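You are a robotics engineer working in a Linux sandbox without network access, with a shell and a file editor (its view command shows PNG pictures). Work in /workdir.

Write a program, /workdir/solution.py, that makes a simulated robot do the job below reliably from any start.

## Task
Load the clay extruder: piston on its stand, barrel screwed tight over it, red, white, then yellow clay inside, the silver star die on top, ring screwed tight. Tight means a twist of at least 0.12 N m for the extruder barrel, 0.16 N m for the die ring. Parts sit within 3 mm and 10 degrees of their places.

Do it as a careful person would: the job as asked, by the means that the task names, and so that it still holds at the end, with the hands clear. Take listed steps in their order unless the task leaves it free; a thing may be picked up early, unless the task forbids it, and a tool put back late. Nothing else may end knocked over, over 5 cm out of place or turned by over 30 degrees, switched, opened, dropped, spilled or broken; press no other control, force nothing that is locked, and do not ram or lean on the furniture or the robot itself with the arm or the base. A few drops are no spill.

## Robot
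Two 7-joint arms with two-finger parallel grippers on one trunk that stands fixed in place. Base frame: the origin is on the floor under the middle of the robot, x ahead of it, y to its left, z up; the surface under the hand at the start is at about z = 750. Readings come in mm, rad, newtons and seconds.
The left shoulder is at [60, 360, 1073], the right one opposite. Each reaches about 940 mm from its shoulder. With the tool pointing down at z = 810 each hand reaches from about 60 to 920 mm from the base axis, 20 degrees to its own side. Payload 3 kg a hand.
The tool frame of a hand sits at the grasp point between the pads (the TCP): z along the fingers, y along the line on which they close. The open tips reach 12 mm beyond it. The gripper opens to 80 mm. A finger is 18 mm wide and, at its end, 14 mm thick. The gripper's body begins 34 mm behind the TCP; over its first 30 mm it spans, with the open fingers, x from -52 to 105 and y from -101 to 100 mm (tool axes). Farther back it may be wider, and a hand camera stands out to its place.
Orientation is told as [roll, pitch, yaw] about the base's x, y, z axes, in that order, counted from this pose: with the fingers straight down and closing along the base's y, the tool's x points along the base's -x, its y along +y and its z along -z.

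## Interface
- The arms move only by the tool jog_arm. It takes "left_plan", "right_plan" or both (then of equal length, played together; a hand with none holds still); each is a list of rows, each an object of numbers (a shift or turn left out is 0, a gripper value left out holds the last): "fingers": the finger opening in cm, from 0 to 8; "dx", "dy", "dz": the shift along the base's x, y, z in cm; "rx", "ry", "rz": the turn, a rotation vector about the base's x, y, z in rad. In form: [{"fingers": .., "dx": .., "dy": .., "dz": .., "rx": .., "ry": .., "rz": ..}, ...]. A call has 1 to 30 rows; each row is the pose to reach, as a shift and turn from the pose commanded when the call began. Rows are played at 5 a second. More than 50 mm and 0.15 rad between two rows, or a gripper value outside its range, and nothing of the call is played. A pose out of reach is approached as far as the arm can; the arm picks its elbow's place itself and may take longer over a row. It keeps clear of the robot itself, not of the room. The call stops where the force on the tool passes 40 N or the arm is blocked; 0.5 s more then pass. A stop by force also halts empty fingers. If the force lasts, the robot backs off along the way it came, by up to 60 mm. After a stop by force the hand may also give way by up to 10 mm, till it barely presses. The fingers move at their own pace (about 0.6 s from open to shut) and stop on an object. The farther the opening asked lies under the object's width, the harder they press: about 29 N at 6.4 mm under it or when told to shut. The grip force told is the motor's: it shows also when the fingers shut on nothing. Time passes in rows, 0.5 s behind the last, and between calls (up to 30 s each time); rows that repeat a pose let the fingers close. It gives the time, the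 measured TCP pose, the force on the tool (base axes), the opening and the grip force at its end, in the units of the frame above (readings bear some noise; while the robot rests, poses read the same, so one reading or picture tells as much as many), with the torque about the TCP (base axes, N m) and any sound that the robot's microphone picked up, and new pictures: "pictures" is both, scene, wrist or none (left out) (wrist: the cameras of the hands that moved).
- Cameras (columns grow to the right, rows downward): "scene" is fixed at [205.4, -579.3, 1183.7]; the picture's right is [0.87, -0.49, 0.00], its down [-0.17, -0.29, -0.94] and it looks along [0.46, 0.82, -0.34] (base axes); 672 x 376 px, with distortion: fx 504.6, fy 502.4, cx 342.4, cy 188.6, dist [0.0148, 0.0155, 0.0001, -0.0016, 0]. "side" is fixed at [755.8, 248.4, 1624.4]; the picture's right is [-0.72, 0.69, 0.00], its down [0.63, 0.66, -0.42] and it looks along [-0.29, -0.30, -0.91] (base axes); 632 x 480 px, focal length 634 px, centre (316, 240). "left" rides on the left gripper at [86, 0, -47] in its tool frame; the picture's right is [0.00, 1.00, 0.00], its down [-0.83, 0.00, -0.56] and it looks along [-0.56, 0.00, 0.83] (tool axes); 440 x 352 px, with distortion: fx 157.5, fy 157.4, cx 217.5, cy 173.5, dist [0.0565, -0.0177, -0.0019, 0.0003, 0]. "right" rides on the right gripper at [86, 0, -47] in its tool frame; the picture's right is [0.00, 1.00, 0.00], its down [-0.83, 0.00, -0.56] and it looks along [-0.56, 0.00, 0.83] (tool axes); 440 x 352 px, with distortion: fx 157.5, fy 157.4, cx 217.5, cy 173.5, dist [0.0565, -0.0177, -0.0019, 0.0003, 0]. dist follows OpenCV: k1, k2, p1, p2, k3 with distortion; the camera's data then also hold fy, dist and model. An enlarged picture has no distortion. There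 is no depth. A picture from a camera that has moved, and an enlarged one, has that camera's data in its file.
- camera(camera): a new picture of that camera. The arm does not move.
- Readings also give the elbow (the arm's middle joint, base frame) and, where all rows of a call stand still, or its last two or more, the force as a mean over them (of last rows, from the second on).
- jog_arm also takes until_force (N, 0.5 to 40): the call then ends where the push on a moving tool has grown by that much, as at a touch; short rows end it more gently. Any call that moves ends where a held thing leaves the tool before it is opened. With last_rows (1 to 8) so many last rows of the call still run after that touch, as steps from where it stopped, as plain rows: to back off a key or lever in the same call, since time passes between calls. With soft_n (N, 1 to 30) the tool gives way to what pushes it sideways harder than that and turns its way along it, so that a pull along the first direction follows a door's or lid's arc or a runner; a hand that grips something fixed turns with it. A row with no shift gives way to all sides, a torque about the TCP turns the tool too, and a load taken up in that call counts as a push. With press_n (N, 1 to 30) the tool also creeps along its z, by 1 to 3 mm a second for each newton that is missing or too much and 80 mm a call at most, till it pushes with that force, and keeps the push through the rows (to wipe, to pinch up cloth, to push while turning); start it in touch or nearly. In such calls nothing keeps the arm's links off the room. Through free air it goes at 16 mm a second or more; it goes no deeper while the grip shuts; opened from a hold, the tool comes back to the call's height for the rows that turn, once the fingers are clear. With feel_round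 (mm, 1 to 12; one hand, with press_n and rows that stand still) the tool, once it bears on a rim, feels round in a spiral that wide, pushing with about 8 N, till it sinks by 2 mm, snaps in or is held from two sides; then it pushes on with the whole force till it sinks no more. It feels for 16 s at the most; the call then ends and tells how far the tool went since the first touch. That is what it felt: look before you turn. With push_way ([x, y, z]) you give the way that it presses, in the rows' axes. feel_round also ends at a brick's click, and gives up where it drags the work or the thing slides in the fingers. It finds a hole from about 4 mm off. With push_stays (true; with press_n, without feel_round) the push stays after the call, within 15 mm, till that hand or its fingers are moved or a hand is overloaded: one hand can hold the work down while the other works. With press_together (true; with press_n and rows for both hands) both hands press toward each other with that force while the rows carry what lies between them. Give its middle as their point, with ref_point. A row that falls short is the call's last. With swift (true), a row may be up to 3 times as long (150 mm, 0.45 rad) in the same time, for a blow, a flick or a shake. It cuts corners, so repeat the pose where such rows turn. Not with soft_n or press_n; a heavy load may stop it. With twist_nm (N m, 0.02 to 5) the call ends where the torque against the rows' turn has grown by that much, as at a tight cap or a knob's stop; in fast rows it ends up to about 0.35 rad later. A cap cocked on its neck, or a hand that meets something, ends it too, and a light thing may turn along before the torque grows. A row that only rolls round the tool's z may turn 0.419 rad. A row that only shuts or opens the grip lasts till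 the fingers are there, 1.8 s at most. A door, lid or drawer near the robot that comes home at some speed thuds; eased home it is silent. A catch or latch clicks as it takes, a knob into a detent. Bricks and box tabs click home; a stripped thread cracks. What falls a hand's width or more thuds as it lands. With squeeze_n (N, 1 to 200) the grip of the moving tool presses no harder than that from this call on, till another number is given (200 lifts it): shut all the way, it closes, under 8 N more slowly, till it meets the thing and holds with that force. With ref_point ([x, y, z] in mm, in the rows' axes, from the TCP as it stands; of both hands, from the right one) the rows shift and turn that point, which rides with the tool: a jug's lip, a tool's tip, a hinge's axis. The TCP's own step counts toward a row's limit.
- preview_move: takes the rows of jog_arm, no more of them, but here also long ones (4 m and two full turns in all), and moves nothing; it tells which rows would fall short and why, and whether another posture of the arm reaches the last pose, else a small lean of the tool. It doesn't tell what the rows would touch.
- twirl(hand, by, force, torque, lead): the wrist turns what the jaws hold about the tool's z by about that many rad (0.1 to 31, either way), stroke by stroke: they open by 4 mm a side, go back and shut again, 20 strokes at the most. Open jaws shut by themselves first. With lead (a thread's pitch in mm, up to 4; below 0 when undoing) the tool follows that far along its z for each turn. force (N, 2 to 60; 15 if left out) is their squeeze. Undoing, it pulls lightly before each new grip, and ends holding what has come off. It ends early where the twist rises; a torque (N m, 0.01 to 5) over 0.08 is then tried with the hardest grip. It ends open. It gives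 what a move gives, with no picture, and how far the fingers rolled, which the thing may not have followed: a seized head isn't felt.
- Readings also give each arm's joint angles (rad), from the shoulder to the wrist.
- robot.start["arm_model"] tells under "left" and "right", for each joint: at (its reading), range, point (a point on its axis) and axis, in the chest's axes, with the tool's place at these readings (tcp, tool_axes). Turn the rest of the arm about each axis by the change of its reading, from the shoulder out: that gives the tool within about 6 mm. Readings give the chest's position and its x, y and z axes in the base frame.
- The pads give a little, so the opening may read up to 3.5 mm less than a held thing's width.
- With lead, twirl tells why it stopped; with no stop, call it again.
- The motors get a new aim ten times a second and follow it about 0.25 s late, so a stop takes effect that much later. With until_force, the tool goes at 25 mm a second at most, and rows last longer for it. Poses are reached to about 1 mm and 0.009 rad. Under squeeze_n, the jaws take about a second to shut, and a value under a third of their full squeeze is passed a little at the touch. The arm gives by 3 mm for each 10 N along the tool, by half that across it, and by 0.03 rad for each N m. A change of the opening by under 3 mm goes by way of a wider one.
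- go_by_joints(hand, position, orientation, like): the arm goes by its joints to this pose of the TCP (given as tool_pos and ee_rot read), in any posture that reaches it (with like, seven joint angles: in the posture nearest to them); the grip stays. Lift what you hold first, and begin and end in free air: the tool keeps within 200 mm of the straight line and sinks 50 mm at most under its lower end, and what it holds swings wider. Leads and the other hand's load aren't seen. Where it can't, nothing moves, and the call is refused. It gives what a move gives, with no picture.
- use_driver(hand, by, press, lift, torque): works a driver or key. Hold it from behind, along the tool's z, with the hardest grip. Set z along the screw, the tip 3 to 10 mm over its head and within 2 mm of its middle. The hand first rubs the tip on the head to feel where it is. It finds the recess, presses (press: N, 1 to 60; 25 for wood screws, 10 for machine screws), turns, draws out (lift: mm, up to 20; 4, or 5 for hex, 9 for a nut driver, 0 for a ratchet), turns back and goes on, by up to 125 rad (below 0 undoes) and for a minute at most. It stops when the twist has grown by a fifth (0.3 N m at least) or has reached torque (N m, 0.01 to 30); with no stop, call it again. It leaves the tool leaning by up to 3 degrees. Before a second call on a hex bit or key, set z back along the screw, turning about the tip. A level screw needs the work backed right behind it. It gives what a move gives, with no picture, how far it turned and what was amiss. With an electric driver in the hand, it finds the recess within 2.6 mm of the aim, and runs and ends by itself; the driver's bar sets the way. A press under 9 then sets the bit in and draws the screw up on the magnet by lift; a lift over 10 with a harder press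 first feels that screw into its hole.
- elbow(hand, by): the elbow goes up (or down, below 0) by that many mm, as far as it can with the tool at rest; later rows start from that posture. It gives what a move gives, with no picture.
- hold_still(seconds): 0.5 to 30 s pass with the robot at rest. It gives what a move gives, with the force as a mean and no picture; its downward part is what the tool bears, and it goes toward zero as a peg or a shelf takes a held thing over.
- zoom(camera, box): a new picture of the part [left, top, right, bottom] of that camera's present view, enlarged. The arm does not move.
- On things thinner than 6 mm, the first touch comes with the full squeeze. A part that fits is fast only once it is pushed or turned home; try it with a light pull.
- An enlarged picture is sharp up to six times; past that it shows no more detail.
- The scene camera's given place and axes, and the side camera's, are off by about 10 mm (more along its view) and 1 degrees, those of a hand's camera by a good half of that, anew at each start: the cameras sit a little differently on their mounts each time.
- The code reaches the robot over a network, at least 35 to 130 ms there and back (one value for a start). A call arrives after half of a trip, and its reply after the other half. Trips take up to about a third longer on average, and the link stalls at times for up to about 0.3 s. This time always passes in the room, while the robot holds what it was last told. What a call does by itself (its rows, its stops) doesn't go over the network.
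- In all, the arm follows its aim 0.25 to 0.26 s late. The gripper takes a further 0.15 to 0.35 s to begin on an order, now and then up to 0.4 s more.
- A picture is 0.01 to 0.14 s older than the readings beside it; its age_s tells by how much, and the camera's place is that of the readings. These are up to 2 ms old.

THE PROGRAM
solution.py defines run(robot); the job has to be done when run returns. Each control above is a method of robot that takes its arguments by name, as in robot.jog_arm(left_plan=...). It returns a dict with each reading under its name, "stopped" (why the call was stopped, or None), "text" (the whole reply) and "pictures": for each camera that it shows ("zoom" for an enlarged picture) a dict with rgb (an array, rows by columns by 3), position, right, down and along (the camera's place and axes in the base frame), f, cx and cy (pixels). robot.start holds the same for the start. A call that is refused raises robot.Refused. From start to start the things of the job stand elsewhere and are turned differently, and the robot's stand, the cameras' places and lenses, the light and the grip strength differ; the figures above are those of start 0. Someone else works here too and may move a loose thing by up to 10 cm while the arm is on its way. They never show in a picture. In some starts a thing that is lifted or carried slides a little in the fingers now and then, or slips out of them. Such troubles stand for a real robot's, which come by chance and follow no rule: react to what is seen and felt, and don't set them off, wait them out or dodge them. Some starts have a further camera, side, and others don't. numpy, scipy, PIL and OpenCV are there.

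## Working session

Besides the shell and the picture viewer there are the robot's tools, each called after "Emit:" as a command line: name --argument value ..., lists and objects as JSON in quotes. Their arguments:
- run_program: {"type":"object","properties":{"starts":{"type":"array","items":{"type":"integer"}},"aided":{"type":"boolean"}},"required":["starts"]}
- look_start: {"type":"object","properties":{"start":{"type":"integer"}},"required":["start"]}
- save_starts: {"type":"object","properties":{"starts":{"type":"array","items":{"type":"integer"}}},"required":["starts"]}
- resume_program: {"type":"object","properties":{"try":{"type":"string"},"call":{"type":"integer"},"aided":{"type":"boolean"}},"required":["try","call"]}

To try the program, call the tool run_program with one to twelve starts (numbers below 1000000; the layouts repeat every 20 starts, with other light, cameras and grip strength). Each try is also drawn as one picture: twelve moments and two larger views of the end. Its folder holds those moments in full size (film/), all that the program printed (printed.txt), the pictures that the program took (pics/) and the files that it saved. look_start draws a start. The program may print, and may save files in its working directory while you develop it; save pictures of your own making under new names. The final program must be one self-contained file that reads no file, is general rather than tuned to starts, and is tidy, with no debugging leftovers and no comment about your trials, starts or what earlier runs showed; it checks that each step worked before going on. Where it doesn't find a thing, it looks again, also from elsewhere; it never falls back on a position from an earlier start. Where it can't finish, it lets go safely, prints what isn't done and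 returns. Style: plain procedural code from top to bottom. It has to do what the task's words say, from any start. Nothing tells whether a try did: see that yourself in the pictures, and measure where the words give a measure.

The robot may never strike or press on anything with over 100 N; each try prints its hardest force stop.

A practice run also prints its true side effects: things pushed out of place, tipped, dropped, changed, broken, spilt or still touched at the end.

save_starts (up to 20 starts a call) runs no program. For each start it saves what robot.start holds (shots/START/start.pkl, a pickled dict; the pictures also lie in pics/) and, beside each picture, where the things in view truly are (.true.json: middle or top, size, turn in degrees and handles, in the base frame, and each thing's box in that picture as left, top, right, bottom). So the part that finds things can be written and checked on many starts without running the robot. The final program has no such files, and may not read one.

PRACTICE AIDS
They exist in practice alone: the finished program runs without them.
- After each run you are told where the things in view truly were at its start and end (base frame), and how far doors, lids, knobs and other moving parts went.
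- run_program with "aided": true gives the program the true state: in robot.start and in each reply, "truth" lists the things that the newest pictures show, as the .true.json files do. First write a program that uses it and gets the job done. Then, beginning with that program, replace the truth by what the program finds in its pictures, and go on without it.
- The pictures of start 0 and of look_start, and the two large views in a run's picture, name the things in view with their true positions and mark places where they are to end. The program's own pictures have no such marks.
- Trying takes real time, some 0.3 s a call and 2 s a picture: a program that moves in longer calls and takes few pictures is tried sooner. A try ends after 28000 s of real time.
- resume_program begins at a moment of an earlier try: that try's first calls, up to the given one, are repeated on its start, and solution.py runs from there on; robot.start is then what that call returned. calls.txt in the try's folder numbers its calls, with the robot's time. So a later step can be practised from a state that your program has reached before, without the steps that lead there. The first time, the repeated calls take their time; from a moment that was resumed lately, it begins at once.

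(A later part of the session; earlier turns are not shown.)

```bash
cd /workdir; cat dev/src/e_work.py
```

```text
# ---------------------------------------------------------------- picking up

def block(xs, ys, zs):
    """Points about 8 mm apart that fill a box."""
    steps = [np.linspace(low, high, int((high - low) / 8) + 2) for low, high in (xs, ys, zs)]
    return np.stack(np.meshgrid(*steps), -1).reshape(-1, 3)


def skin(shape, pose):
    """Points on a shape's walls."""
    rings = [circle(radius, height, 16) for radius, low, high in shape['walls']
             for height in np.linspace(low, high, int((high - low) / 10) + 2)]
    return pose[0] + np.vstack(rings) @ pose[1].T


def obstacles(name):
    """Points on the stand (plate, column, crank, extruder) and on all loose things but the named one."""
    frame = [block((-40, 50), (-55, 55), (8, 11)), block((-12, 50), (-12, 12), (11, COLLAR_HEIGHT)),
             block((-39, -27), (-6, 6), (11, 46))]
    frame = Rot.from_euler('z', world['turn']).apply(np.vstack(frame)) + at_height(world['stand'], board_height())
    loose = [skin(THINGS[other], pose) for other, pose in world['loose'].items() if other != name]
    return np.vstack([frame, skin(*stand_body()), *loose])


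def surroundings(name, spot):
    """The obstacles near a spot, with a layer for whatever lies behind and beside the parts' area."""
    low, high = world['area']
    layer = table_grid(spot, board_height() + 16, (160, 160))[::8, ::8].reshape(-1, 3)
    outside = (layer[:, 0] > high[0] + 40) | (layer[:, 1] < low[1] - 60) | (layer[:, 1] > high[1] + 60)
    points = np.vstack([obstacles(name), layer[outside & (np.linalg.norm(layer - spot, axis=1) > 60)]])
    reach = np.where(points[:, 2] > board_height() + 60, 400, 170)
    return points[np.linalg.norm((points - spot)[:, :2], axis=1) < reach]


def hand_boxes(hand, opening):
    """The hand as boxes in its tool frame: x, y and z from and to, and the gap that is comfortable."""
    half, side = opening / 2, SIDES[hand]
    return np.array([
        (-9.5, 9.5, -half - 14, half + 14, -8, 12.5, 8),        # fingertips
        (-12, 12, -half - 27, half + 27, -34, -8, 8),           # fingers
        (-26, 26, -102, 102, -135, -34, 16),                    # body
        (-56, 0, -19, 19, -110, -40, 16),                       # box at the back
        (0, 114, -19, 19, -110, -44, 16),                       # camera
        (-45, 45, -20, 20, -200, -105, 16),                     # wrist
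        (-37, 37, *sorted((-40 * side, 62 * side)), -200, -105, 16),
        (-30, 30, *sorted((0, 97 * side)), -200, -118, 16),
        (-90, 90, -90, 90, -360, -200, 16)])


def clearance(hand, pose, opening, points):
    """The least gap between the hand and the points, as a share of what is comfortable."""
    boxes, tool = hand_boxes(hand, opening), attitude(pose).as_matrix() @ TOOL_DOWN
    local = ((points - pose['pos']) @ tool)[:, None]
    beyond = np.maximum(boxes[:, 0:6:2] - local, local - boxes[:, 1:6:2])
    gaps = np.linalg.norm(np.maximum(beyond, 0), axis=2) + np.minimum(beyond.max(2), 0)
    return (gaps / boxes[:, 6]).min(initial=1.0)


def hand_drop(hand, pitch):
    """How far under the TCP the hand's lowest corner is when it leans by this pitch."""
    boxes = hand_boxes(hand, 0)
    return (np.max(-boxes[:, :2] * np.sin(pitch), 1) + boxes[:, 5] * np.cos(pitch)).max()


def is_upright(pose):
    return tilt_of(pose) < 0.2


def girth(part, pose):
    return part['girth'] if is_upright(pose) else 2 * max(radius for radius, _ in part['rims'])


def righting_pitch(part, axis):
    """The pitch that stands a held part up, given its axis in the tool frame."""
    pitch = np.arctan2(axis[0], -axis[2])
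    if ON_HEAD not in part['tilts']:
        return (pitch + 0.9) % np.pi - 0.9
    return (pitch + 2.4) % (2 * np.pi) - 2.4


def grasp_pose(hand, part, pose, yaw, pitch):
    """The hand's pose that has the part between the pads, with the hand clear of the ground."""
    grasp = dict(yaw=yaw, lean=np.array([0, pitch, 0]))
    if is_upright(pose):
        return dict(grasp, pos=on_axis(pose, part['grip'] + 5 * abs(pitch)))
    tool = attitude(grasp).as_matrix() @ TOOL_DOWN
    point = on_axis(pose, part['waist']) + 3 * tool[:, 0]
    ground = lowest_point(part, pose)
    if np.linalg.norm((point - world['stand'])[:2]) < 20:
        ground = world['stand'][2] + assembly()['height']
    height = max(point[2], ground + hand_drop(hand, pitch) + 2, pose[0][2] - 18)
    return dict(grasp, pos=point + tool[:, 2] * (height - point[2]) / tool[2, 2])


def grasp_turns(hand, pose):
    """The yaws and pitches at which the fingers close across a part's axis."""
    low, high = yaw_range(hand, pose[0])
    yaws = np.arange(low, high, 0.1)
    if np.sin(tilt_of(pose)) > 0.2:
        yaws = np.arctan2(pose[1][1, 2], pose[1][0, 2]) + np.pi * np.arange(-2, 3)
    pitches = (0, -0.2, 0.2) if is_upright(pose) else (-0.42, -0.2, 0, 0.3, 0.6)
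    return [(yaw, pitch) for pitch in pitches for yaw in yaws if low <= yaw <= high]


def plan_grasp(name):
    """The hand and its pose that take the part with the most room to spare and the least ado."""
    part, pose, choices = PARTS[name], world['loose'][name], []
    points = surroundings(name, on_axis(pose, part['waist']))
    for hand in SIDES:
        for yaw, pitch in grasp_turns(hand, pose):
            grasp = grasp_pose(hand, part, pose, yaw, pitch)
            tool = attitude(grasp).as_matrix() @ TOOL_DOWN
            effort = strain(hand, grasp) + strain(hand, dict(pos=world['stand'], yaw=0, lean=np.zeros(3)))
            effort += from_shoulder(hand, pose[0])[0] / 1000 + 0.03 * abs(yaw - working_yaw(hand))
            effort += (2 if is_upright(pose) else 1) * abs(righting_pitch(part, pose[1][:, 2] @ tool))
            room = clearance(hand, grasp, girth(part, pose) + 10, points)
            if room > 0.1:
                choices.append((room - effort, hand, grasp))
    if not choices:
        raise Setback(f'there is no room for the hand at the {name}')
    return max(choices, key=lambda choice: choice[0])[1:]


def check_neighbours(hand, name):
    """From above the part: the things around it must still be where they were seen."""
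    spot = world['loose'][name][0]
    view = look(hand, spot, 220)
    bodies = {other: (THINGS[other], pose) for other, pose in world['loose'].items()}
    for other, (shape, pose) in bodies.items():
        around = [stand_body()] + [body for key, body in bodies.items() if key != other]
        rim = on_axis(pose, shape['height']) + circle(15, 0, 8)
        in_sight = in_picture(view, project(view, rim)).all() and unhidden(rim, camera_of(view)[0], around).all()
        if other != name and in_sight and np.linalg.norm(pose[0] - spot) < 120:
            if recognise([view], shape, pose, 3, around)[0] < 0.15:
                raise Setback(f'the {other} has been moved')


def look_at(hand, part, pose):
    return look(hand, on_axis(pose, part['height'] / 2), max(1.25 * part['height'], 2 * part['girth'], 48))


def still_as_planned(hand, name):
    """Measure the part from close by, and tell it from its look-alikes. Returns whether the plan still fits."""
    part, loose, before = PARTS[name], world['loose'], world['loose'][name]
    views = [look_at(hand, part, before)]
    spot = at_height(on_axis(before, part['height'] / 2), lowest_point(part, before))
    score, pose = examine(views, part, spot, [stand_body()])
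    for other in loose:
        alike = other != name and THINGS[other]['paint'][0][2] == part['paint'][0][2]
        if alike and recognise(views, THINGS[other], (spot, UPRIGHT), 6)[0] > max(score, 0.6):
            loose[name], loose[other] = loose[other], before
            return False
    if score < 0.45:
        raise Setback(f'the {name} is not where it was seen')
    loose[name] = pose
    return np.linalg.norm(pose[0] - before[0]) < 12 and pose[1][:, 2] @ before[1][:, 2] > np.cos(0.15)


def approach(name):
    """Bring a hand close over the part. Returns the hand and the yaw and pitch to take it with."""
    part = PARTS[name]
    for _ in range(4):
        hand, grasp = plan_grasp(name)
        pose = world['loose'][name]
        make_room(hand)
        if elbow_has_strayed(hand):
            park(hand)
        close = max(pose[0][2], on_axis(pose, part['height'])[2], grasp['pos'][2] - 3) + 28
        high = max(safe_height(), board_height() + 150, close + 20)
        travel(hand, at_height(grasp['pos'], high), grasp['yaw'], grasp['lean'], fingers=girth(part, pose) + 10)
        check_neighbours(hand, name)
        move(hand, dict(pos=at_height(grasp['pos'], close)))
        if still_as_planned(hand, name):
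            return hand, grasp['yaw'], grasp['lean'][1]
    raise Setback(f'the views of the {name} do not agree')


def check_holding(hand, width):
    opening = state['now'][hand + '_width']
    if not width - 4.5 < opening < width + 1.5:
        raise Setback(f'the fingers are {opening} mm apart')


def in_tool_frame(hand, pose):
    tcp, tool = measured(hand)
    return (pose[0] - tcp) @ tool, tool.T @ pose[1]


def in_base_frame(hand, pose):
    tcp, tool = measured(hand)
    return tcp + tool @ pose[0], tool @ pose[1]


def pick(name):
    """Take hold of the part. Returns the hand."""
    hand, yaw, pitch = approach(name)
    part, pose = PARTS[name], world['loose'][name]
    gap = lowest_point(part, pose) - board_height()
    if abs(gap) < 2.5:
        pose = pose[0] - UP * gap, pose[1]
    pos = grasp_pose(hand, part, pose, yaw, pitch)['pos']
    move(hand, dict(pos=at_height(pos, aims[hand]['pos'][2] - 8)), dict(pos=pos), step=5, until_force=6)
    move(hand, fingers=0, rest=2, squeeze_n=part['squeeze'])
    check_holding(hand, girth(part, pose))
    pose, share = fit([look_at(hand, part, pose)], part, pose, (3, 0, 0.1 * np.sin(tilt_of(pose))), 2)
    if share < (0.4 if is_upright(pose) else 0.2):
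        raise Setback(f'the {name} does not sit well between the fingers')
    world['held'], world['hold'], world['loose'][name] = name, in_tool_frame(hand, pose), pose
    return hand


def let_go(hand):
    world['held'] = None
    move(hand, fingers=min(state['now'][hand + '_width'] + 11, 80), rest=2)


def set_down(hand, pitch=0.0):
    """Put the held part on a free spot, leaning the hand by as much of the pitch as the board allows."""
    name, (foot, axes) = world['held'], world['hold']
    for pitch in np.linspace(np.clip(pitch, -0.4, 1.3), 0, 50):
        tool = Rot.from_euler('y', pitch).as_matrix() @ TOOL_DOWN
        hang, drop = -lowest_point(PARTS[name], (tool @ foot, tool @ axes)), hand_drop(hand, pitch)
        if drop < hang + 1:
            break
    low, high = world['area']
    spots = table_grid((low + high) / 2, board_height() + max(hang + 0.5, drop + 3), (high - low) / 2 - 10)
    choices = []
    for spot in spots[::8, ::8].reshape(-1, 3):
        points = surroundings(name, spot)
        space = np.linalg.norm((points - spot)[:, :2], axis=1).min(initial=100)
        for yaw in np.arange(*yaw_range(hand, spot), 0.3) if space > 35 else ():
            pose = dict(pos=spot, yaw=yaw, lean=np.array([0, pitch, 0]))
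            room = clearance(hand, pose, state['now'][hand + '_width'] + 11, points)
            if room > 0.3:
                choices.append((room + space / 100 - strain(hand, pose) - from_shoulder(hand, spot)[0] / 1000, pose))
    if not choices:
        raise Setback(f'there is no room to put the {name} down')
    pose = max(choices, key=lambda choice: choice[0])[1]
    travel(hand, pose['pos'] + 15 * UP, pose['yaw'], pose['lean'])
    attempt(hand, dict(pos=pose['pos']), step=3, until_force=4)
    let_go(hand)
    move(hand, dict(pos=at_height(pose['pos'], safe_height())), rest=0)


# ---------------------------------------------------------------- putting in place

def check_hold(hand, others=()):
    """Look at the held part and note how far it has slid between the fingers. Returns its foot."""
    part = PARTS[world['held']]
    check_holding(hand, part['girth'])
    pose = in_base_frame(hand, world['hold'])
    view = look_at(hand, part, pose)
    share = fit([view], part, pose, (0.15, 0.15, 0), 0, others)[1]
    slid, slid_share = fit([view], part, pose, (0.15, 5, 0), 8, others)
    if slid_share > share + 0.08:
        pose, share = slid, slid_share
        world['hold'] = in_tool_frame(hand, pose)
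    if share < 0.3:
        raise Setback(f"the {world['held']} has turned between the fingers")
    return pose[0]


def holding_upright(foot, yaw):
    """The hand's pose that has the held part upright with its foot at this point."""
    axis = TOOL_DOWN @ world['hold'][1][:, 2]
    pose = dict(yaw=yaw, lean=np.cross(axis, UP) / np.sinc(np.arccos(min(axis[2], 1)) / np.pi))
    return dict(pose, pos=foot - attitude(pose).apply(TOOL_DOWN @ world['hold'][0]))


def locate_stand(hand):
    """Measure the stand's axis by its top, past the part that hangs over it."""
    shape, pose = stand_body()
    held = [(PARTS[world['held']], in_base_frame(hand, world['hold']))]
    view = look(hand, pose[0] + UP * (shape['height'] - 12), 60)
    pose, share = fit([view], shape, pose, (5, 0, 0), 8, held)
    if share < 0.45:
        raise Setback('the stand is not where it was seen')
    world['stand'] = pose[0]


def centre_over_stand(hand, height, yaw):
    """Bring the held part's foot onto the stand's axis at this height over the collar."""
    for nudge in range(4):
        foot = world['stand'] + UP * (height + 1.5 * (nudge % 2))
        move(hand, holding_upright(foot, yaw), step=10)
        miss = (in_base_frame(hand, world['hold'])[0] - foot) * [1, 1, 0]
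        if np.linalg.norm(miss) < 0.55:
            return
        aims[hand]['pos'] = aims[hand]['pos'] + 0.6 * miss


def insert(hand, name):
    """Lower the held part onto or into the extruder; where it catches on a rim, look and aim again."""
    part, yaw, top = PARTS[name], working_yaw(hand), assembly()['height']
    travel(hand, **holding_upright(world['stand'] + UP * (top + 20), yaw))
    for trial in range(4):
        check_hold(hand)
        locate_stand(hand)
        centre_over_stand(hand, top + 2, yaw)
        way = in_base_frame(hand, world['hold'])[0][2] - world['stand'][2] - part['rest']
        stopped = attempt(hand, dict(pos=aims[hand]['pos'] - UP * way), step=1.0, until_force=4)
        check_holding(hand, part['girth'])
        entered = in_base_frame(hand, world['hold'])[0][2] - world['stand'][2] < top - 1.2
        if 'clay' not in name or stopped and (entered or trial > 1):
            attempt(hand, rest=8, press_n=5)
        foot = check_hold(hand, [stand_body()])
        if foot[2] - world['stand'][2] < part['rest'] + part['slack']:
            world['stand'][:2] = foot[:2]
            return
        move(hand, dict(pos=aims[hand]['pos'] + UP * (world['stand'][2] + top + 20 - foot[2])), step=10)
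    raise Setback(f'the {name} does not go in')


def turn_until(hand, yaw, roll, torque):
    """Turn the held part clockwise, pushing so that the stand stays put. Returns whether the torque stopped it."""
    stopped = attempt(hand, dict(yaw=yaw), roll=roll, rest=0, press_n=10, twist_nm=torque)
    if stopped and 'torque' not in stopped:
        raise Setback(stopped)
    return bool(stopped)


def screw(hand, name):
    """Run the part down its thread in quick strokes; once it is snug, tighten it slowly."""
    part = PARTS[name]
    low, high = yaw_range(hand, world['stand'])
    centre = world['stand'] + UP * (part['seat'] + part['turning_grip'])
    if np.linalg.norm(aims[hand]['pos'] - centre) > 20:
        travel(hand, centre + 40 * UP, high, fingers=part['girth'] + 10)
    snug, margin = False, 0.14
    for _ in range(12):
        move(hand, dict(pos=centre, lean=np.zeros(3)), dict(yaw=high), step=10)
        move(hand, fingers=0, squeeze_n=200)
        check_holding(hand, part['girth'])
        if not snug:
            snug = turn_until(hand, low, 0.3, 0.08)
        elif turn_until(hand, high - 1.15, 0.04, part['twist'] + margin):
            let_go(hand)
            return
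        else:
            snug, margin = False, 0.06
        let_go(hand)
    raise Setback(f'the {name} does not come tight')


def look_at_top(hand, name):
    """Two pictures of the extruder's top: from the side, and from straight above."""
    part, views = PARTS[name], []
    top = world['stand'] + UP * max(assembly()['height'], part['seat'] + part['height'])
    make_room(hand)
    for offset in ((0, 0, 42), (86, 0, 42)):
        travel(hand, *pose_for_view(hand, top, offset, -1.75), fingers=60)
        views.append(look(hand, top - UP * 5, 64))
    return views


def height_over_seat(views, name):
    """How high over its seat the part stands, upright on the stand's axis; None if it doesn't."""
    part = PARTS[name]
    seat = world['stand'] + UP * part['seat']
    if 'clay' in name:
        pose, share = fit(views[1:], part, (seat, UPRIGHT), (2, 3, 0), 3)
        middle = project(views[1], on_axis(pose, part['height']) + circle(4, 0, 24))
        red, green, blue = np.median(sample(views[1]['smooth'], middle[None])[0], 0)
        inside = np.linalg.norm(np.subtract((red - green, green - blue), part['hue'])) < 0.3
        return 0.0 if inside and share > 0.5 and abs(pose[0][2] - seat[2]) < 7 else None
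    pose, share = fit(views, part, (seat, UPRIGHT), (2, 4, 0.1), 7)
    if share * colour_match(views[1], part, pose) < 0.4 or tilt_of(pose) > 0.08:
        return None
    return pose[0][2] - seat[2] if np.linalg.norm((pose[0] - seat)[:2]) < 5 else None


def confirm_seated(hand, name):
    views = look_at_top(hand, name)
    height = height_over_seat(views, name)
    if height is None or abs(height) > 1.8:
        raise Setback(f'the {name} is not on its seat')
    world['fitted'].append(name)
    world['stand'] = fit(views, *stand_body(), (3, 0, 0), 4)[0][0]


# ---------------------------------------------------------------- the job

def empty_hands():
    """Put down what is carried, and let go of anything else."""
    for hand in SIDES:
        aim_as_measured(hand)
        gripping = state['now'][hand + '_finger_force'] > 2
        if gripping and world['held'] and state['now'][hand + '_width'] > 5:
            if elbow_has_strayed(hand):
                park(hand)
            set_down(hand)
        elif gripping:
            let_go(hand)
    world['held'] = None


def take_stock(name):
    """Find out afresh where the part is. Returns whether it already rests in its place on the stand."""
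    part = PARTS[name]
    empty_hands()
    views = look_at_top(nearer_hand(world['stand']), name)
    height = height_over_seat(views, name)
    if height is not None and -1.8 < height < max(part['rest'] - part['seat'], 0) + 1.8 and 'clay' not in name or height == 0:
        return True
    score, pose = examine(views, part, world['stand'] + UP * (assembly()['height'] - 4))
    if score > 0.5:
        world['loose'][name] = pose
        return False
    if not confirm_stand(world['stand']):
        find_stand()
    survey(name)
    return False


def load(name):
    """Fit one part, trying again after setbacks; a part that has fallen over is first stood up."""
    for trial in range(10):
        try:
            hand = nearer_hand(world['stand'])
            if not (trial and take_stock(name)):
                if name not in world['loose']:
                    survey(name)
                hand = pick(name)
                if not is_upright(world['loose'][name]):
                    set_down(hand, righting_pitch(PARTS[name], world['hold'][1][:, 2]))
                    continue
                insert(hand, name)
                let_go(hand)
            world['loose'].pop(name, None)
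            if 'twist' in PARTS[name]:
                screw(hand, name)
            confirm_seated(hand, name)
            return
        except Setback as reason:
            print(f'Setback with the {name}: {reason}')
    raise Setback(f'the {name} could not be fitted')


def begin(robot):
    state.update(robot=robot, now=dict(robot.start), arms=robot.start['arm_model'], lenses=robot.start['pictures'])
    state['wrist_sign'] = {hand: state['arms'][hand]['axis'][6][2] for hand in SIDES}
    world.update(stand=np.array([0, 0, TABLE_HEIGHT + BOARD_THICKNESS + COLLAR_HEIGHT]),
                 loose={}, fitted=[], held=None)
    for hand in SIDES:
        mounts[hand] = CAMERA_AT, CAMERA_AXES
        aim_as_measured(hand)


def prepare():
    find_stand()
    first, second = sorted(SIDES, key=lambda hand: abs(aims[hand]['pos'][1]))
    calibrate(first, 10)
    calibrate(second, 0)


def withdraw():
    """Leave nothing in the hands and take them clear."""
    for _ in range(3):
        try:
            empty_hands()
            for hand in SIDES:
                park(hand)
            return
        except Setback as reason:
            print(f'Setback while withdrawing: {reason}')


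def run(robot):
    begin(robot)
    try:
        prepare()
        for name in PARTS:
            load(name)
        print('The extruder is loaded.')
    except Setback as reason:
        missing = ', '.join(name for name in PARTS if name not in world['fitted'])
        print(f'Not done: {missing} ({reason}).')
    withdraw()
```

```bash
cd /workdir; cat dev/debug.py dev/resume.py dev/x.py dev/ed.py dev/lg.sh dev/tl.py; ls runs
```

```text
# ======== development only ========
import pickle as _pk, time as _time, copy as _copy, sys as _sys, traceback as _tb
np.set_printoptions(precision=2,suppress=True,linewidth=200)
_LOG=open('log.txt','w'); _VIEWS=[]; _SNAP={}; _N=[0]; _T0=_time.time(); _pr=print
def _log(*a): _pr(*a,file=_LOG); _LOG.flush()
def print(*a):
    _log('PRINT',*a)
    if not str(a[0]).startswith('INSPECT'): _pr(f"[{_N[0]} {state['now'].get('time_s')}]",*a)
def _where():
    f=_sys._getframe(2); names=[]
    while f:
        n=f.f_code.co_name
        if n not in('play','attempt','move','run','_run','<module>','_call','_look','_fit','<genexpr>','<listcomp>','load','fit_part','_wrapped') and f.f_globals is globals(): names.append(n)
        f=f.f_back
    return '<'.join(names[:3])
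_call0=call
def _call(name,**kw):
    r=_call0(name,**kw); _N[0]+=1
    if name=='jog_arm':
        h='left' if 'left_plan' in kw else 'right'; n=state['now']
        opts={k:v for k,v in kw.items() if not k.endswith('_plan')}
        heard=[l[:160] for l in r['text'].split('\n') if 'heard' in l or 'out of reach' in l]
        _log(_N[0],n['time_s'],_where(),h[0].upper(),len(kw[h+'_plan']),kw[h+'_plan'][0].get('fingers',''),opts or '','pos',n[h+'_tool_pos'],'rot',n[h+'_ee_rot'],'F',r.get(h+'_mean force',n[h+'_force']),'M',n[h+'_moment'],'w',n[h+'_width'],n[h+'_finger_force'],'j',np.round(n[h+'_joint angles'],1).tolist(),(r['stopped'] or '')[:110],*heard)
    elif name!='zoom': _log(_N[0],name,kw,r['text'][:300].replace('\n',' | '))
    return r
call=_call
_mv0=make_view
def make_view(hand,picture,tcp,tool):
    v=_mv0(hand,picture,tcp,tool); v['n']=_N[0]
    _VIEWS.append(dict(n=_N[0],hand=hand,tcp=tcp,tool=tool,where=_where(),png=cv2.imencode('.png',picture['rgb'])[1],pic={k:x for k,x in picture.items() if k!='rgb'},world=_copy.deepcopy(world),mounts=_copy.deepcopy(mounts),width=state['now'][hand+'_width'],truth=state['now'].get('truth'),fits=[]))
    return v
_fit0=fit
def _fit(views,shape,pose,spread,search,others=(),calibrate=False):
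    p,q=_fit0(views,shape,pose,spread,search,others,calibrate); w=_where()
    if 'identify' not in w and 'sight' not in w and 'examine' not in w:
        _log('     fit',[v['n'] for v in views],w,'at',p[0],'d',p[0]-pose[0],'tilt',np.degrees(p[1][:2,2]),'q',round(q,2))
        if calibrate: m=mounts[views[0]['hand']]; _log('     mount',m[0],Rot.from_matrix(CAMERA_AXES.T@m[1]).as_rotvec()*1000)
        for v in views:
            for d in _VIEWS:
                if d['n']==v['n']: d['fits'].append((w,shape,p,list(others),q,_copy.deepcopy(mounts)))
    return p,q
fit=_fit
_id0=identify
def identify(*a,**k):
    r=_id0(*a,**k); _log('     identify',{n:(p[0].round(1).tolist(),round(float(p[1][2,2]),2)) for n,p in r.items()}); return r
_ex0=examine
def examine(views,shape,spot,others=()):
    q,p=_ex0(views,shape,spot,others); _log('     examine',[v['n'] for v in views],'at',p[0],'axis',p[1][:,2],'q',round(q,2))
    for d in _VIEWS:
        if d['n'] in [v['n'] for v in views]: d['fits'].append(('examine',shape,p,list(others),q,_copy.deepcopy(mounts)))
    return q,p
_hs0=height_over_seat
def height_over_seat(views,name):
    r=_hs0(views,name); _log('     SEAT',name,r); return r
_load0=load
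def load(name):
    _SNAP[name]=dict(n=_N[0],world=_copy.deepcopy(world),mounts=_copy.deepcopy(mounts),aims=_copy.deepcopy(aims),state={k:v for k,v in state.items() if k not in('robot','now')},now={k:v for k,v in state['now'].items() if k!='pictures'})
    _log('======',name,'call',_N[0],'wall',round(_time.time()-_T0)); return _load0(name)
_run0=run
def run(robot):
    try: _run0(robot)
    except Exception: _pr(_tb.format_exc()); _log(_tb.format_exc())
    finally:
        _log('wall',round(_time.time()-_T0)); _pk.dump(dict(views=_VIEWS,snap=_SNAP),open('debug.pkl','wb'))


def restore_from(run_name, n):
    """Development: take world and mounts from the newest view at or before call n."""
    D=_pk.load(open(f'/workdir/runs/{run_name}/debug.pkl','rb'))
    d=[d for d in D['views'] if d['n']<=n][-1]; s=next(iter(D['snap'].values()))
    state.update(s['state']); world.update(d['world']); mounts.update(d['mounts']); _N[0]=n
    return D
def resume(robot, run_name, n):
    state.update(robot=robot, now=dict(robot.start))
    D=restore_from(run_name,n)
    for hand in SIDES: aim_as_measured(hand)
    return D
def _run0(robot):
    resume(robot,'017_start7',176)
    world['held']=None; world['area']=(np.array([619.,-148]),np.array([742.,191]))
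    load('ring'); withdraw()
def sub(p,a,b,cnt=1):
    p='/workdir/dev/src/'+p; s=open(p).read(); assert a in s,(p,a); open(p,'w').write(s.replace(a,b) if cnt==0 else s.replace(a,b,cnt))
def between(p,a,b,new):
    p='/workdir/dev/src/'+p; s=open(p).read(); i=s.index(a); j=s.index(b,i) if b else len(s); open(p,'w').write(s[:i]+new+s[j:])
#!/bin/bash
# lg.sh run_folder from to [width]
awk -v a=$2 -v b=$3 '{ if ($1 ~ /^[0-9]+$/) n=$1; if (n>=a && n<=b) print }' /workdir/runs/$1/log.txt | sed -e 's/np.float64//g' -e 's/; the commanded pose.*//' | cut -c1-${4:-220}
import pickle,sys,os,glob,time
import cv2,numpy as np
np.set_printoptions(precision=2,suppress=True,linewidth=190)
HERE=os.path.dirname(os.path.abspath(__file__))
for f in sorted(glob.glob(HERE+'/src/*.py')): exec(compile(open(f).read(),f,'exec'))
def nominal():
    for h in SIDES: mounts[h]=(CAMERA_AT.copy(),CAMERA_AXES.copy())
nominal()
def oldview(d):
    v=make_view(d['hand'],d['pic'],np.array(d['pos']),Rot.from_euler('xyz',d['rot']).as_matrix()@TOOL_DOWN); v['rgb']=d['pic']['rgb']; v['name']=d['name']; return v
def draw(v,items,k=2,text=None,crop=None):
    im=cv2.resize(v['rgb'][:,:,::-1],None,fx=k,fy=k,interpolation=cv2.INTER_CUBIC)
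    for it in items:
        for u in outline(v,*it)[1]: cv2.circle(im,tuple(np.round(((u+.5)*k-.5)*16).astype(int)),12,(255,0,255),-1,cv2.LINE_AA,4)
    if text: cv2.putText(im,text,(3,15),0,0.5,(0,0,255),1)
    return im
def sheet(ims,out,cols):
    ims=list(ims)
    H=max(i.shape[0] for i in ims);W=max(i.shape[1] for i in ims)
    ims=[np.pad(i,((0,H-i.shape[0]),(0,W-i.shape[1]),(0,0))) for i in ims]
    while len(ims)%cols: ims.append(ims[0]*0)
    cv2.imwrite(out,np.vstack([np.hstack(ims[i:i+cols]) for i in range(0,len(ims),cols)]))
def load_run(name):
    return pickle.load(open(f'{HERE}/../runs/{name}/debug.pkl','rb'))
def restore(d):
    import copy
    world.clear(); world.update(copy.deepcopy(d['world'])); mounts.update(copy.deepcopy(d['mounts']))
def rview(d):
    pic=dict(d['pic'],rgb=cv2.imdecode(d['png'],1))
    v=make_view(d['hand'],pic,d['tcp'],d['tool']); v['rgb']=pic['rgb']; v['n']=d['n']; return v
def by_n(D,n): return [d for d in D['views'] if d['n']==n][0]
def show(run,ns,out='/workdir/view/v.png',k=1,cols=3,fits=True):
    D=load_run(run); ims=[]
    for n in ns:
        d=by_n(D,n); restore(d); v=rview(d); items=[]
        if fits and d['fits']:
            seen=set()
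            for w,shape,p,others,q,m in sorted(d['fits'],key=lambda f:-f[4]):
                key=shape['height']
                if key not in seen: seen.add(key); items.append((shape,p,others)); mounts.update(m)
        ims.append(draw(v,items,k,f"{n} {d['where'][:40]}"))
    sheet(ims,out,cols)
def brief(truth):
    return '; '.join(f"{t['name'].split()[-1] if 'die' not in t['name'] else t['name']} {np.round(t['centre'],1).tolist()}" for t in truth or [] if any(k in t['name'] for k in('piston','slug','die','barrel','stand')))
if __name__=='__main__':
    show(sys.argv[1],[int(a) for a in sys.argv[2].split(',')],k=float(sys.argv[3]) if len(sys.argv)>3 else 1,cols=int(sys.argv[4]) if len(sys.argv)>4 else 3,fits=len(sys.argv)<6)
002_start0
003_start0
004_start0
005_start0
006_start0
007_start0
008_start0
009_start0
010_start0
011_start1
011_start10
011_start11
011_start12
011_start2
011_start3
011_start4
011_start5
011_start6
011_start7
011_start8
011_start9
012_start0
013_start0
014_start0
015_start0
016_start0
017_start1
017_start2
017_start3
017_start4
017_start5
017_start6
017_start7
017_start8
018_start8
019_start7
020_start7
```

```bash
cd /workdir; ls runs/020_start7; cat runs/020_start7/printed.txt | head -50; grep -n "twist_nm" -A3 runs/020_start7/log.txt | cut -c1-420 | tail -40
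```

```text
calls.txt
debug.pkl
film
film.png
log.txt
pics
printed.txt
solution.py
[181 267.0] Setback with the ring: the ring is not where it was seen
[208 318.2] Setback with the ring: stopped in row 8 (right hand): the held thing left the tool; the commanded pose is now the measured one
123:309 512.9 turn_until<screw<_run0 L 17  {'press_n': 10, 'twist_nm': 0.08} pos [701.1, 20.5, 923.5] rot [-0.002, 0.005, 2.496] F [-5.6, 2.6, 9.2] M [-0.07, 0.07, -0.07] w 35.4 23.0 j [-0.2, 1.0, 1.0, 1.4, -0.9, 1.2, -2.9] 
124-310 514.6 let_go<screw<_run0 L 2 4.64  pos [701.0, 20.5, 923.5] rot [-0.002, 0.003, 2.497] F [-0.15, 0.3, 0.09] M [0.0, -0.03, 0.01] w 46.2 0.1 j [-0.2, 1.0, 1.0, 1.4, -0.9, 1.2, -2.9] 
125-311 518.6 screw<_run0 L 17   pos [701.4, 19.6, 925.3] rot [-0.004, -0.002, 1.236] F [-0.2, -0.2, -0.5] M [-0.02, -0.01, -0.02] w 46.2 0.1 j [0.3, 0.7, 0.2, 1.4, -0.2, 1.0, 1.8] 
126-312 520.1 screw<_run0 L 1 0.0 {'squeeze_n': 200} pos [701.3, 19.7, 925.3] rot [-0.004, -0.002, 1.236] F [-0.99, 0.08, -0.08] M [0.03, -0.01, -0.04] w 35.1 23.1 j [0.3, 0.7, 0.2, 1.4, -0.2, 1.0, 1.8] 
127:313 524.3 turn_until<screw<_run0 L 17  {'press_n': 10, 'twist_nm': 0.08} pos [702.1, 19.8, 921.8] rot [-0.003, 0.0, 2.495] F [0.1, 1.1, 9.6] M [0.06, 0.16, -0.05] w 34.3 23.1 j [-0.1, 1.0, 0.9, 1.4, -0.8, 1.2, -2.9] 
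128-314 526.1 let_go<screw<_run0 L 2 4.529999999999999  pos [702.1, 19.8, 921.8] rot [-0.003, 0.0, 2.494] F [0.12, 0.01, 0.09] M [-0.04, -0.01, 0.01] w 45.5 0.0 j [-0.1, 1.0, 0.9, 1.4, -0.8, 1.2, -2.9] 
129-315 530.0 screw<_run0 L 17   pos [699.9, 20.4, 925.0] rot [0.0, -0.003, 1.241] F [0.6, -0.4, -0.5] M [-0.01, 0.0, 0.0] w 45.5 0.0 j [0.4, 0.7, 0.1, 1.4, -0.1, 1.0, 1.8] 
130-316 531.8 screw<_run0 L 1 0.0 {'squeeze_n': 200} pos [700.5, 20.2, 925.2] rot [-0.002, -0.003, 1.241] F [2.24, -0.54, -0.1] M [0.02, 0.01, 0.0] w 35.6 22.7 j [0.4, 0.7, 0.1, 1.4, -0.1, 1.0, 1.8] 
131:317 536.1 turn_until<screw<_run0 L 17  {'press_n': 10, 'twist_nm': 0.08} pos [701.1, 19.9, 921.8] rot [-0.002, 0.0, 2.501] F [0.0, 2.4, 9.6] M [0.02, 0.01, 0.05] w 35.2 22.4 j [-0.1, 0.9, 0.9, 1.4, -0.7, 1.2, -2.9] 
132-318 537.9 let_go<screw<_run0 L 2 4.62  pos [701.1, 20.0, 921.8] rot [-0.002, 0.0, 2.501] F [0.06, -0.05, -0.27] M [0.01, 0.0, 0.04] w 46.1 0.1 j [-0.1, 0.9, 0.9, 1.4, -0.7, 1.2, -2.9] 
133-319 541.9 screw<_run0 L 17   pos [699.9, 20.6, 924.2] rot [0.007, -0.009, 1.239] F [-0.3, -0.3, -0.7] M [0.01, -0.03, 0.02] w 46.1 0.1 j [0.5, 0.7, 0.0, 1.4, -0.0, 1.0, 1.7] 
134-320 543.6 screw<_run0 L 1 0.0 {'squeeze_n': 200} pos [700.9, 20.5, 924.3] rot [0.005, -0.007, 1.237] F [2.18, -0.82, 0.05] M [0.04, 0.06, -0.02] w 35.1 23.2 j [0.5, 0.7, 0.0, 1.4, -0.0, 1.0, 1.7] 
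135:321 547.3 turn_until<screw<_run0 L 17  {'press_n': 10, 'twist_nm': 0.08} pos [700.5, 19.6, 922.8] rot [0.005, 0.0, -2.779] F [1.1, 0.5, 0.8] M [0.02, 0.05, 0.03] w 34.5 23.2 j [0.0, 0.8, 0.7, 1.4, -0.5, 1.1, -2.0] stopped in row 15 (left hand): the torque grew by the amount asked; the commanded pose is now the measured one
136-322 548.5 let_go<screw<_run0 L 2 4.55  pos [700.5, 19.7, 922.7] rot [0.005, 0.0, -2.78] F [0.05, 0.09, 0.17] M [0.01, 0.0, 0.01] w 45.8 0.0 j [0.0, 0.8, 0.7, 1.4, -0.5, 1.1, -2.0] 
137-323 552.0 screw<_run0 L 15   pos [700.8, 20.9, 925.4] rot [0.0, 0.003, 1.238] F [-0.2, -0.3, -0.5] M [0.02, 0.04, -0.01] w 45.8 0.1 j [0.5, 0.7, -0.0, 1.4, 0.0, 1.0, 1.7] 
138-324 553.7 screw<_run0 L 1 0.0 {'squeeze_n': 200} pos [701.0, 20.8, 925.4] rot [0.005, 0.004, 1.237] F [0.63, -0.25, 0.4] M [0.09, 0.08, 0.01] w 35.4 22.9 j [0.5, 0.7, -0.0, 1.4, 0.0, 1.0, 1.7] 
139:325 558.7 turn_until<screw<_run0 L 29  {'press_n': 10, 'twist_nm': 0.30000000000000004} pos [700.3, 19.1, 925.8] rot [-0.002, -0.002, 0.67] F [0.0, -0.9, 0.4] M [-0.01, -0.03, -0.08] w 34.4 21.5 j [0.4, 0.7, 0.1, 1.4, -0.1, 1.0, 1.2] stopped in row 16 (left hand): the torque grew by the amount asked; the commanded pose is now the measured one
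140-326 560.0 let_go<screw<_run0 L 2 4.54  pos [700.3, 19.1, 925.7] rot [-0.002, -0.002, 0.67] F [0.09, 0.15, -0.21] M [-0.03, 0.0, 0.01] w 45.7 0.2 j [0.4, 0.7, 0.1, 1.4, -0.1, 1.0, 1.2] 
141-327 565.7 travel<look_at_top<confirm_seated L 25 6.0  pos [700.7, 20.2, 980.5] rot [-0.004, -0.002, -2.236] F [0.11, -0.28, 0.07] M [0.03, -0.01, -0.02] w 60.4 0.0 j [0.1, 0.7, 0.5, 1.4, -0.4, 1.2, -1.6] 
142-329 567.2 travel<look_at_top<confirm_seated L 4 6.0  pos [648.3, -47.9, 979.7] rot [-0.004, -0.002, -2.234] F [-0.36, -0.66, 0.18] M [0.01, 0.02, 0.02] w 60.4 0.1 j [0.2, 0.7, 0.6, 1.4, -0.4, 1.2, -1.4] 
```

```bash
cd /workdir; for r in 017_start1 017_start3 017_start4; do echo $r; grep "twist_nm" runs/$r/log.txt | sed -e 's/np.float64//g' -e 's/; the commanded pose.*//' | cut -c1-330; done
```

```text
017_start1
75 121.7 screw L 17  {'press_n': 8, 'twist_nm': 0.08} pos [700.4, -29.5, 903.0] rot [0.002, 0.0, 2.436] F [-6.9, 2.8, 7.3] M [-0.01, 0.08, -0.02] w 30.0 32.2 j7 -3.245 
79 133.2 screw L 17  {'press_n': 8, 'twist_nm': 0.08} pos [701.1, -30.1, 902.6] rot [-0.002, 0.004, 2.434] F [-4.8, 3.8, 7.0] M [0.08, 0.09, 0.03] w 29.2 32.6 j7 -3.187 
83 144.8 screw L 17  {'press_n': 8, 'twist_nm': 0.08} pos [701.5, -31.0, 902.2] rot [0.0, -0.002, 2.445] F [2.2, -0.1, 7.5] M [0.08, 0.14, -0.04] w 30.0 32.0 j7 -3.136 
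87 155.1 screw L 17  {'press_n': 8, 'twist_nm': 0.08} pos [700.0, -30.3, 902.5] rot [0.0, 0.0, -2.377] F [-1.3, -1.7, 1.2] M [0.08, -0.01, 0.08] w 29.4 32.0 j7 -1.749 stopped in row 14 (left hand): the torque grew by the amount asked
220 360.1 screw L 17  {'press_n': 8, 'twist_nm': 0.08} pos [700.9, -30.4, 925.4] rot [-0.002, 0.005, 2.44] F [-3.3, 1.3, 8.2] M [-0.09, 0.02, -0.02] w 34.7 32.2 j7 -3.161 
224 371.6 screw L 17  {'press_n': 8, 'twist_nm': 0.08} pos [701.0, -30.7, 924.3] rot [0.0, 0.002, 2.438] F [0.2, -0.5, 7.3] M [-0.04, -0.02, -0.01] w 35.1 32.0 j7 -3.131 
228 383.5 screw L 17  {'press_n': 8, 'twist_nm': 0.08} pos [700.7, -30.8, 924.0] rot [0.0, 0.0, 2.435] F [0.2, 0.8, 7.3] M [-0.17, 0.01, 0.01] w 34.3 32.4 j7 -3.107 
232 394.6 screw L 17  {'press_n': 8, 'twist_nm': 0.08} pos [699.3, -31.0, 924.1] rot [0.0, -0.004, -2.693] F [-1.2, -0.1, 0.1] M [0.04, 0.01, 0.21] w 34.6 29.4 j7 -2.005 stopped in row 15 (left hand): the torque grew by the amount asked
017_start3
71 114.1 screw L 17  {'press_n': 8, 'twist_nm': 0.08} pos [702.2, 17.8, 902.1] rot [-0.002, 0.009, 2.497] F [3.6, -1.9, 6.5] M [0.01, 0.16, -0.03] w 30.3 23.2 j7 -3.101 
75 125.6 screw L 17  {'press_n': 8, 'twist_nm': 0.08} pos [700.2, 18.9, 901.7] rot [0.0, -0.002, 2.496] F [-2.0, 0.7, 8.2] M [-0.13, -0.08, -0.04] w 29.5 23.0 j7 -3.072 
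79 137.0 screw L 17  {'press_n': 8, 'twist_nm': 0.08} pos [699.7, 19.0, 900.9] rot [0.0, 0.002, 2.498] F [-0.4, 0.3, 7.5] M [0.02, 0.09, 0.04] w 30.2 22.9 j7 -3.053 
83 147.6 screw L 17  {'press_n': 8, 'twist_nm': 0.08} pos [699.3, 18.5, 902.0] rot [0.002, -0.002, -2.337] F [0.1, 1.1, -0.1] M [0.05, -0.03, 0.08] w 29.7 22.6 j7 -1.686 stopped in row 14 (left hand): the torque grew by the amount asked
207 328.8 screw L 17  {'press_n': 8, 'twist_nm': 0.08} pos [700.1, 19.3, 924.4] rot [0.0, 0.004, 2.494] F [-2.6, 0.1, 5.9] M [-0.03, 0.07, 0.0] w 34.5 22.9 j7 -3.046 
211 340.3 screw L 17  {'press_n': 8, 'twist_nm': 0.08} pos [700.0, 19.6, 924.0] rot [0.0, 0.002, 2.494] F [-2.4, 0.0, 7.0] M [0.05, 0.06, -0.03] w 35.3 23.2 j7 -3.035 
215 352.2 screw L 17  {'press_n': 8, 'twist_nm': 0.08} pos [700.8, 20.1, 924.1] rot [0.003, -0.003, 2.496] F [-5.6, 0.6, 7.5] M [0.0, 0.12, -0.05] w 34.4 23.1 j7 -3.033 
219 364.0 screw L 17  {'press_n': 8, 'twist_nm': 0.08} pos [701.4, 19.4, 924.3] rot [0.0, 0.002, -2.622] F [0.1, -0.1, 1.0] M [-0.04, 0.01, 0.14] w 34.5 21.7 j7 -1.937 stopped in row 15 (left hand): the torque grew by the amount asked
017_start4
74 114.4 screw L 17  {'press_n': 8, 'twist_nm': 0.08} pos [701.3, 18.9, 902.1] rot [-0.002, 0.004, 2.496] F [1.3, 0.8, 6.9] M [0.06, 0.15, -0.04] w 30.1 27.6 j7 -3.224 
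78 125.6 screw L 17  {'press_n': 8, 'twist_nm': 0.08} pos [699.6, 20.1, 901.1] rot [0.0, -0.002, 2.497] F [-2.7, 3.4, 8.7] M [0.03, 0.11, -0.01] w 28.9 27.7 j7 -3.168 
82 136.6 screw L 17  {'press_n': 8, 'twist_nm': 0.08} pos [700.8, 18.8, 902.2] rot [0.0, 0.004, 2.496] F [0.2, 0.7, 7.9] M [0.05, 0.16, -0.04] w 30.0 27.5 j7 -3.126 
86 146.8 screw L 17  {'press_n': 8, 'twist_nm': 0.08} pos [699.3, 19.6, 900.9] rot [0.002, -0.005, -2.315] F [0.5, 2.2, -0.2] M [-0.02, -0.03, 0.11] w 29.3 27.8 j7 -1.737 stopped in row 14 (left hand): the torque grew by the amount asked
198 307.8 screw L 17  {'press_n': 8, 'twist_nm': 0.08} pos [700.1, 19.7, 923.7] rot [0.0, 0.01, 2.496] F [-4.2, 0.6, 6.9] M [-0.01, 0.04, 0.03] w 35.0 28.5 j7 -3.051 
202 319.6 screw L 17  {'press_n': 8, 'twist_nm': 0.08} pos [700.8, 19.2, 924.5] rot [0.0, -0.004, 2.498] F [-2.8, 0.9, 6.0] M [0.08, 0.06, -0.05] w 35.2 27.6 j7 -3.04 
206 330.9 screw L 17  {'press_n': 8, 'twist_nm': 0.08} pos [700.8, 19.0, 924.8] rot [0.0, 0.005, 2.496] F [0.9, 0.7, 7.1] M [-0.05, 0.12, -0.01] w 34.5 27.5 j7 -3.032 
210 341.9 screw L 17  {'press_n': 8, 'twist_nm': 0.08} pos [700.8, 19.2, 924.3] rot [0.002, -0.002, -2.588] F [1.3, -0.1, 0.8] M [0.01, 0.02, 0.06] w 35.2 28.3 j7 -1.909 stopped in row 15 (left hand): the torque grew by the amount asked
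```

```bash
cd /workdir; grep -n "twist_nm" runs/0{05,06,07,08,09,10,12,13,14,15,16}_start0/{log,printed}.txt 2>/dev/null | sed -e 's/np.float64//g' -e 's/; the commanded pose.*//' | cut -c1-330 | tail -50; cat runs/020_start7/calls.txt | sed -n '320,330p' | cut -c1-300
```

```text
runs/013_start0/log.txt:83:75 108.6 screw L 17  {'press_n': 8, 'twist_nm': 0.08} pos [700.2, 19.6, 896.1] rot [-0.002, 0.0, 2.498] F [-2.1, 1.4, 6.2] M [0.04, 0.08, -0.02] w 29.9 28.9 j7 -3.098 
runs/013_start0/log.txt:88:80 120.5 screw L 17  {'press_n': 8, 'twist_nm': 0.08} pos [700.1, 19.6, 894.8] rot [0.0, 0.0, 2.496] F [-2.0, 2.5, 6.7] M [0.0, 0.09, 0.02] w 29.4 29.0 j7 -3.07 
runs/013_start0/log.txt:93:85 132.3 screw L 17  {'press_n': 8, 'twist_nm': 0.08} pos [699.5, 19.9, 891.7] rot [0.002, 0.004, 2.496] F [0.6, 0.5, 4.9] M [-0.02, 0.04, -0.01] w 29.6 29.3 j7 -3.051 
runs/013_start0/log.txt:98:90 143.9 screw L 17  {'press_n': 8, 'twist_nm': 0.08} pos [699.6, 20.0, 891.4] rot [-0.002, 0.0, 2.498] F [-0.7, 1.4, 7.9] M [0.01, 0.09, 0.0] w 29.7 29.1 j7 -3.03 
runs/013_start0/log.txt:103:95 155.5 screw L 17  {'press_n': 8, 'twist_nm': 0.08} pos [699.2, 20.1, 891.2] rot [0.001, 0.001, 2.49] F [-3.6, 0.6, 6.7] M [0.03, 0.09, 0.0] w 29.7 28.7 j7 -3.026 
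runs/013_start0/log.txt:108:100 167.1 screw L 17  {'press_n': 8, 'twist_nm': 0.08} pos [698.7, 20.7, 891.1] rot [0.002, 0.002, 2.5] F [-3.0, -0.1, 6.1] M [0.04, 0.06, 0.0] w 30.2 28.9 j7 -3.011 
runs/013_start0/log.txt:113:105 179.3 screw L 17  {'press_n': 8, 'twist_nm': 0.08} pos [699.1, 20.2, 891.1] rot [0.0, 0.003, 2.494] F [-3.7, 1.0, 7.1] M [0.01, 0.11, -0.03] w 30.0 29.1 j7 -3.011 
runs/013_start0/log.txt:118:110 191.2 screw L 17  {'press_n': 8, 'twist_nm': 0.08} pos [699.5, 20.4, 891.5] rot [0.0, 0.0, 2.491] F [-5.8, 1.8, 7.2] M [-0.01, 0.04, 0.0] w 29.8 29.2 j7 -3.012 
runs/013_start0/log.txt:123:115 202.9 screw L 17  {'press_n': 8, 'twist_nm': 0.08} pos [700.1, 20.1, 890.9] rot [0.0, 0.0, 2.498] F [-2.0, 0.1, 7.4] M [-0.01, 0.08, -0.04] w 30.0 29.2 j7 -3.005 
runs/013_start0/log.txt:128:120 214.7 screw L 17  {'press_n': 8, 'twist_nm': 0.08} pos [700.5, 19.4, 891.0] rot [0.002, 0.002, 2.505] F [1.8, -0.8, 6.2] M [0.09, 0.08, -0.05] w 30.3 29.2 j7 -3.0 
runs/013_start0/log.txt:133:125 226.4 screw L 17  {'press_n': 8, 'twist_nm': 0.08} pos [698.2, 20.2, 890.9] rot [0.002, 0.0, 2.504] F [-0.4, -1.2, 9.0] M [0.08, 0.14, -0.03] w 30.0 28.4 j7 -2.997 
runs/013_start0/log.txt:138:130 238.3 screw L 17  {'press_n': 8, 'twist_nm': 0.08} pos [698.3, 20.8, 890.9] rot [0.0, 0.0, 2.492] F [-6.9, 0.8, 7.4] M [0.02, 0.03, 0.02] w 29.7 28.8 j7 -3.007 
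runs/016_start0/log.txt:79:71 111.4 screw L 17  {'press_n': 8, 'twist_nm': 0.08} pos [700.3, 19.1, 903.2] rot [-0.004, 0.005, 2.499] F [1.5, 2.3, 6.7] M [-0.09, -0.03, -0.02] w 29.9 28.9 j7 -3.11 
runs/016_start0/log.txt:83:75 122.8 screw L 17  {'press_n': 8, 'twist_nm': 0.08} pos [699.1, 20.2, 902.2] rot [0.002, -0.002, 2.496] F [-2.8, 1.9, 8.6] M [0.07, 0.18, 0.02] w 29.1 28.5 j7 -3.091 
runs/016_start0/log.txt:87:79 134.3 screw L 17  {'press_n': 8, 'twist_nm': 0.08} pos [699.8, 19.6, 902.3] rot [0.0, 0.003, 2.496] F [0.1, 0.2, 7.7] M [0.03, 0.12, -0.05] w 30.2 29.1 j7 -3.065 
runs/016_start0/log.txt:91:83 144.9 screw L 17  {'press_n': 8, 'twist_nm': 0.08} pos [699.8, 19.3, 903.0] rot [0.0, -0.003, -2.292] F [-0.3, 0.2, -0.6] M [0.0, -0.04, 0.08] w 29.4 28.3 j7 -1.667 stopped in row 14 (left hand): the torque grew by the amount asked
runs/016_start0/log.txt:230:191 308.2 screw L 17  {'press_n': 8, 'twist_nm': 0.08} pos [700.4, 19.2, 924.0] rot [-0.004, 0.005, 2.487] F [0.4, -0.3, 6.1] M [-0.06, -0.02, 0.03] w 35.0 29.1 j7 -3.128 
runs/016_start0/log.txt:234:195 320.0 screw L 17  {'press_n': 8, 'twist_nm': 0.08} pos [700.1, 19.1, 923.8] rot [0.0, -0.003, 2.496] F [-1.1, 2.9, 5.8] M [-0.09, -0.06, -0.04] w 34.6 28.9 j7 -3.087 
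runs/016_start0/log.txt:238:199 331.9 screw L 17  {'press_n': 8, 'twist_nm': 0.08} pos [699.9, 19.3, 924.8] rot [0.0, 0.004, 2.499] F [-2.2, 2.8, 7.8] M [0.0, 0.04, -0.06] w 35.3 29.0 j7 -3.065 
runs/016_start0/log.txt:242:203 343.1 screw L 17  {'press_n': 8, 'twist_nm': 0.08} pos [700.7, 19.1, 924.2] rot [0.0, -0.009, -2.625] F [-0.1, 0.7, 1.0] M [0.01, -0.03, 0.07] w 34.7 27.9 j7 -1.97 stopped in row 15 (left hand): the torque grew by the amount asked
320 543.6 s jog_arm
321 547.3 s jog_arm
322 548.5 s jog_arm
323 552.0 s jog_arm
324 553.7 s jog_arm
325 558.7 s jog_arm
326 560.0 s jog_arm
327 565.7 s jog_arm
328 565.8 s zoom
329 567.2 s jog_arm
330 567.2 s zoom
```

```bash
cd /workdir; for r in 017_start1 017_start3; do echo $r; grep -E "tighten" runs/$r/log.txt | sed -e 's/np.float64//g' -e 's/; the commanded pose.*//' | cut -c1-250; done; sed -n '/^def tighten/,/^def [a-z_]*(/p' dev/src_v1/e_work.py
```

```text
017_start1
017_start3
```

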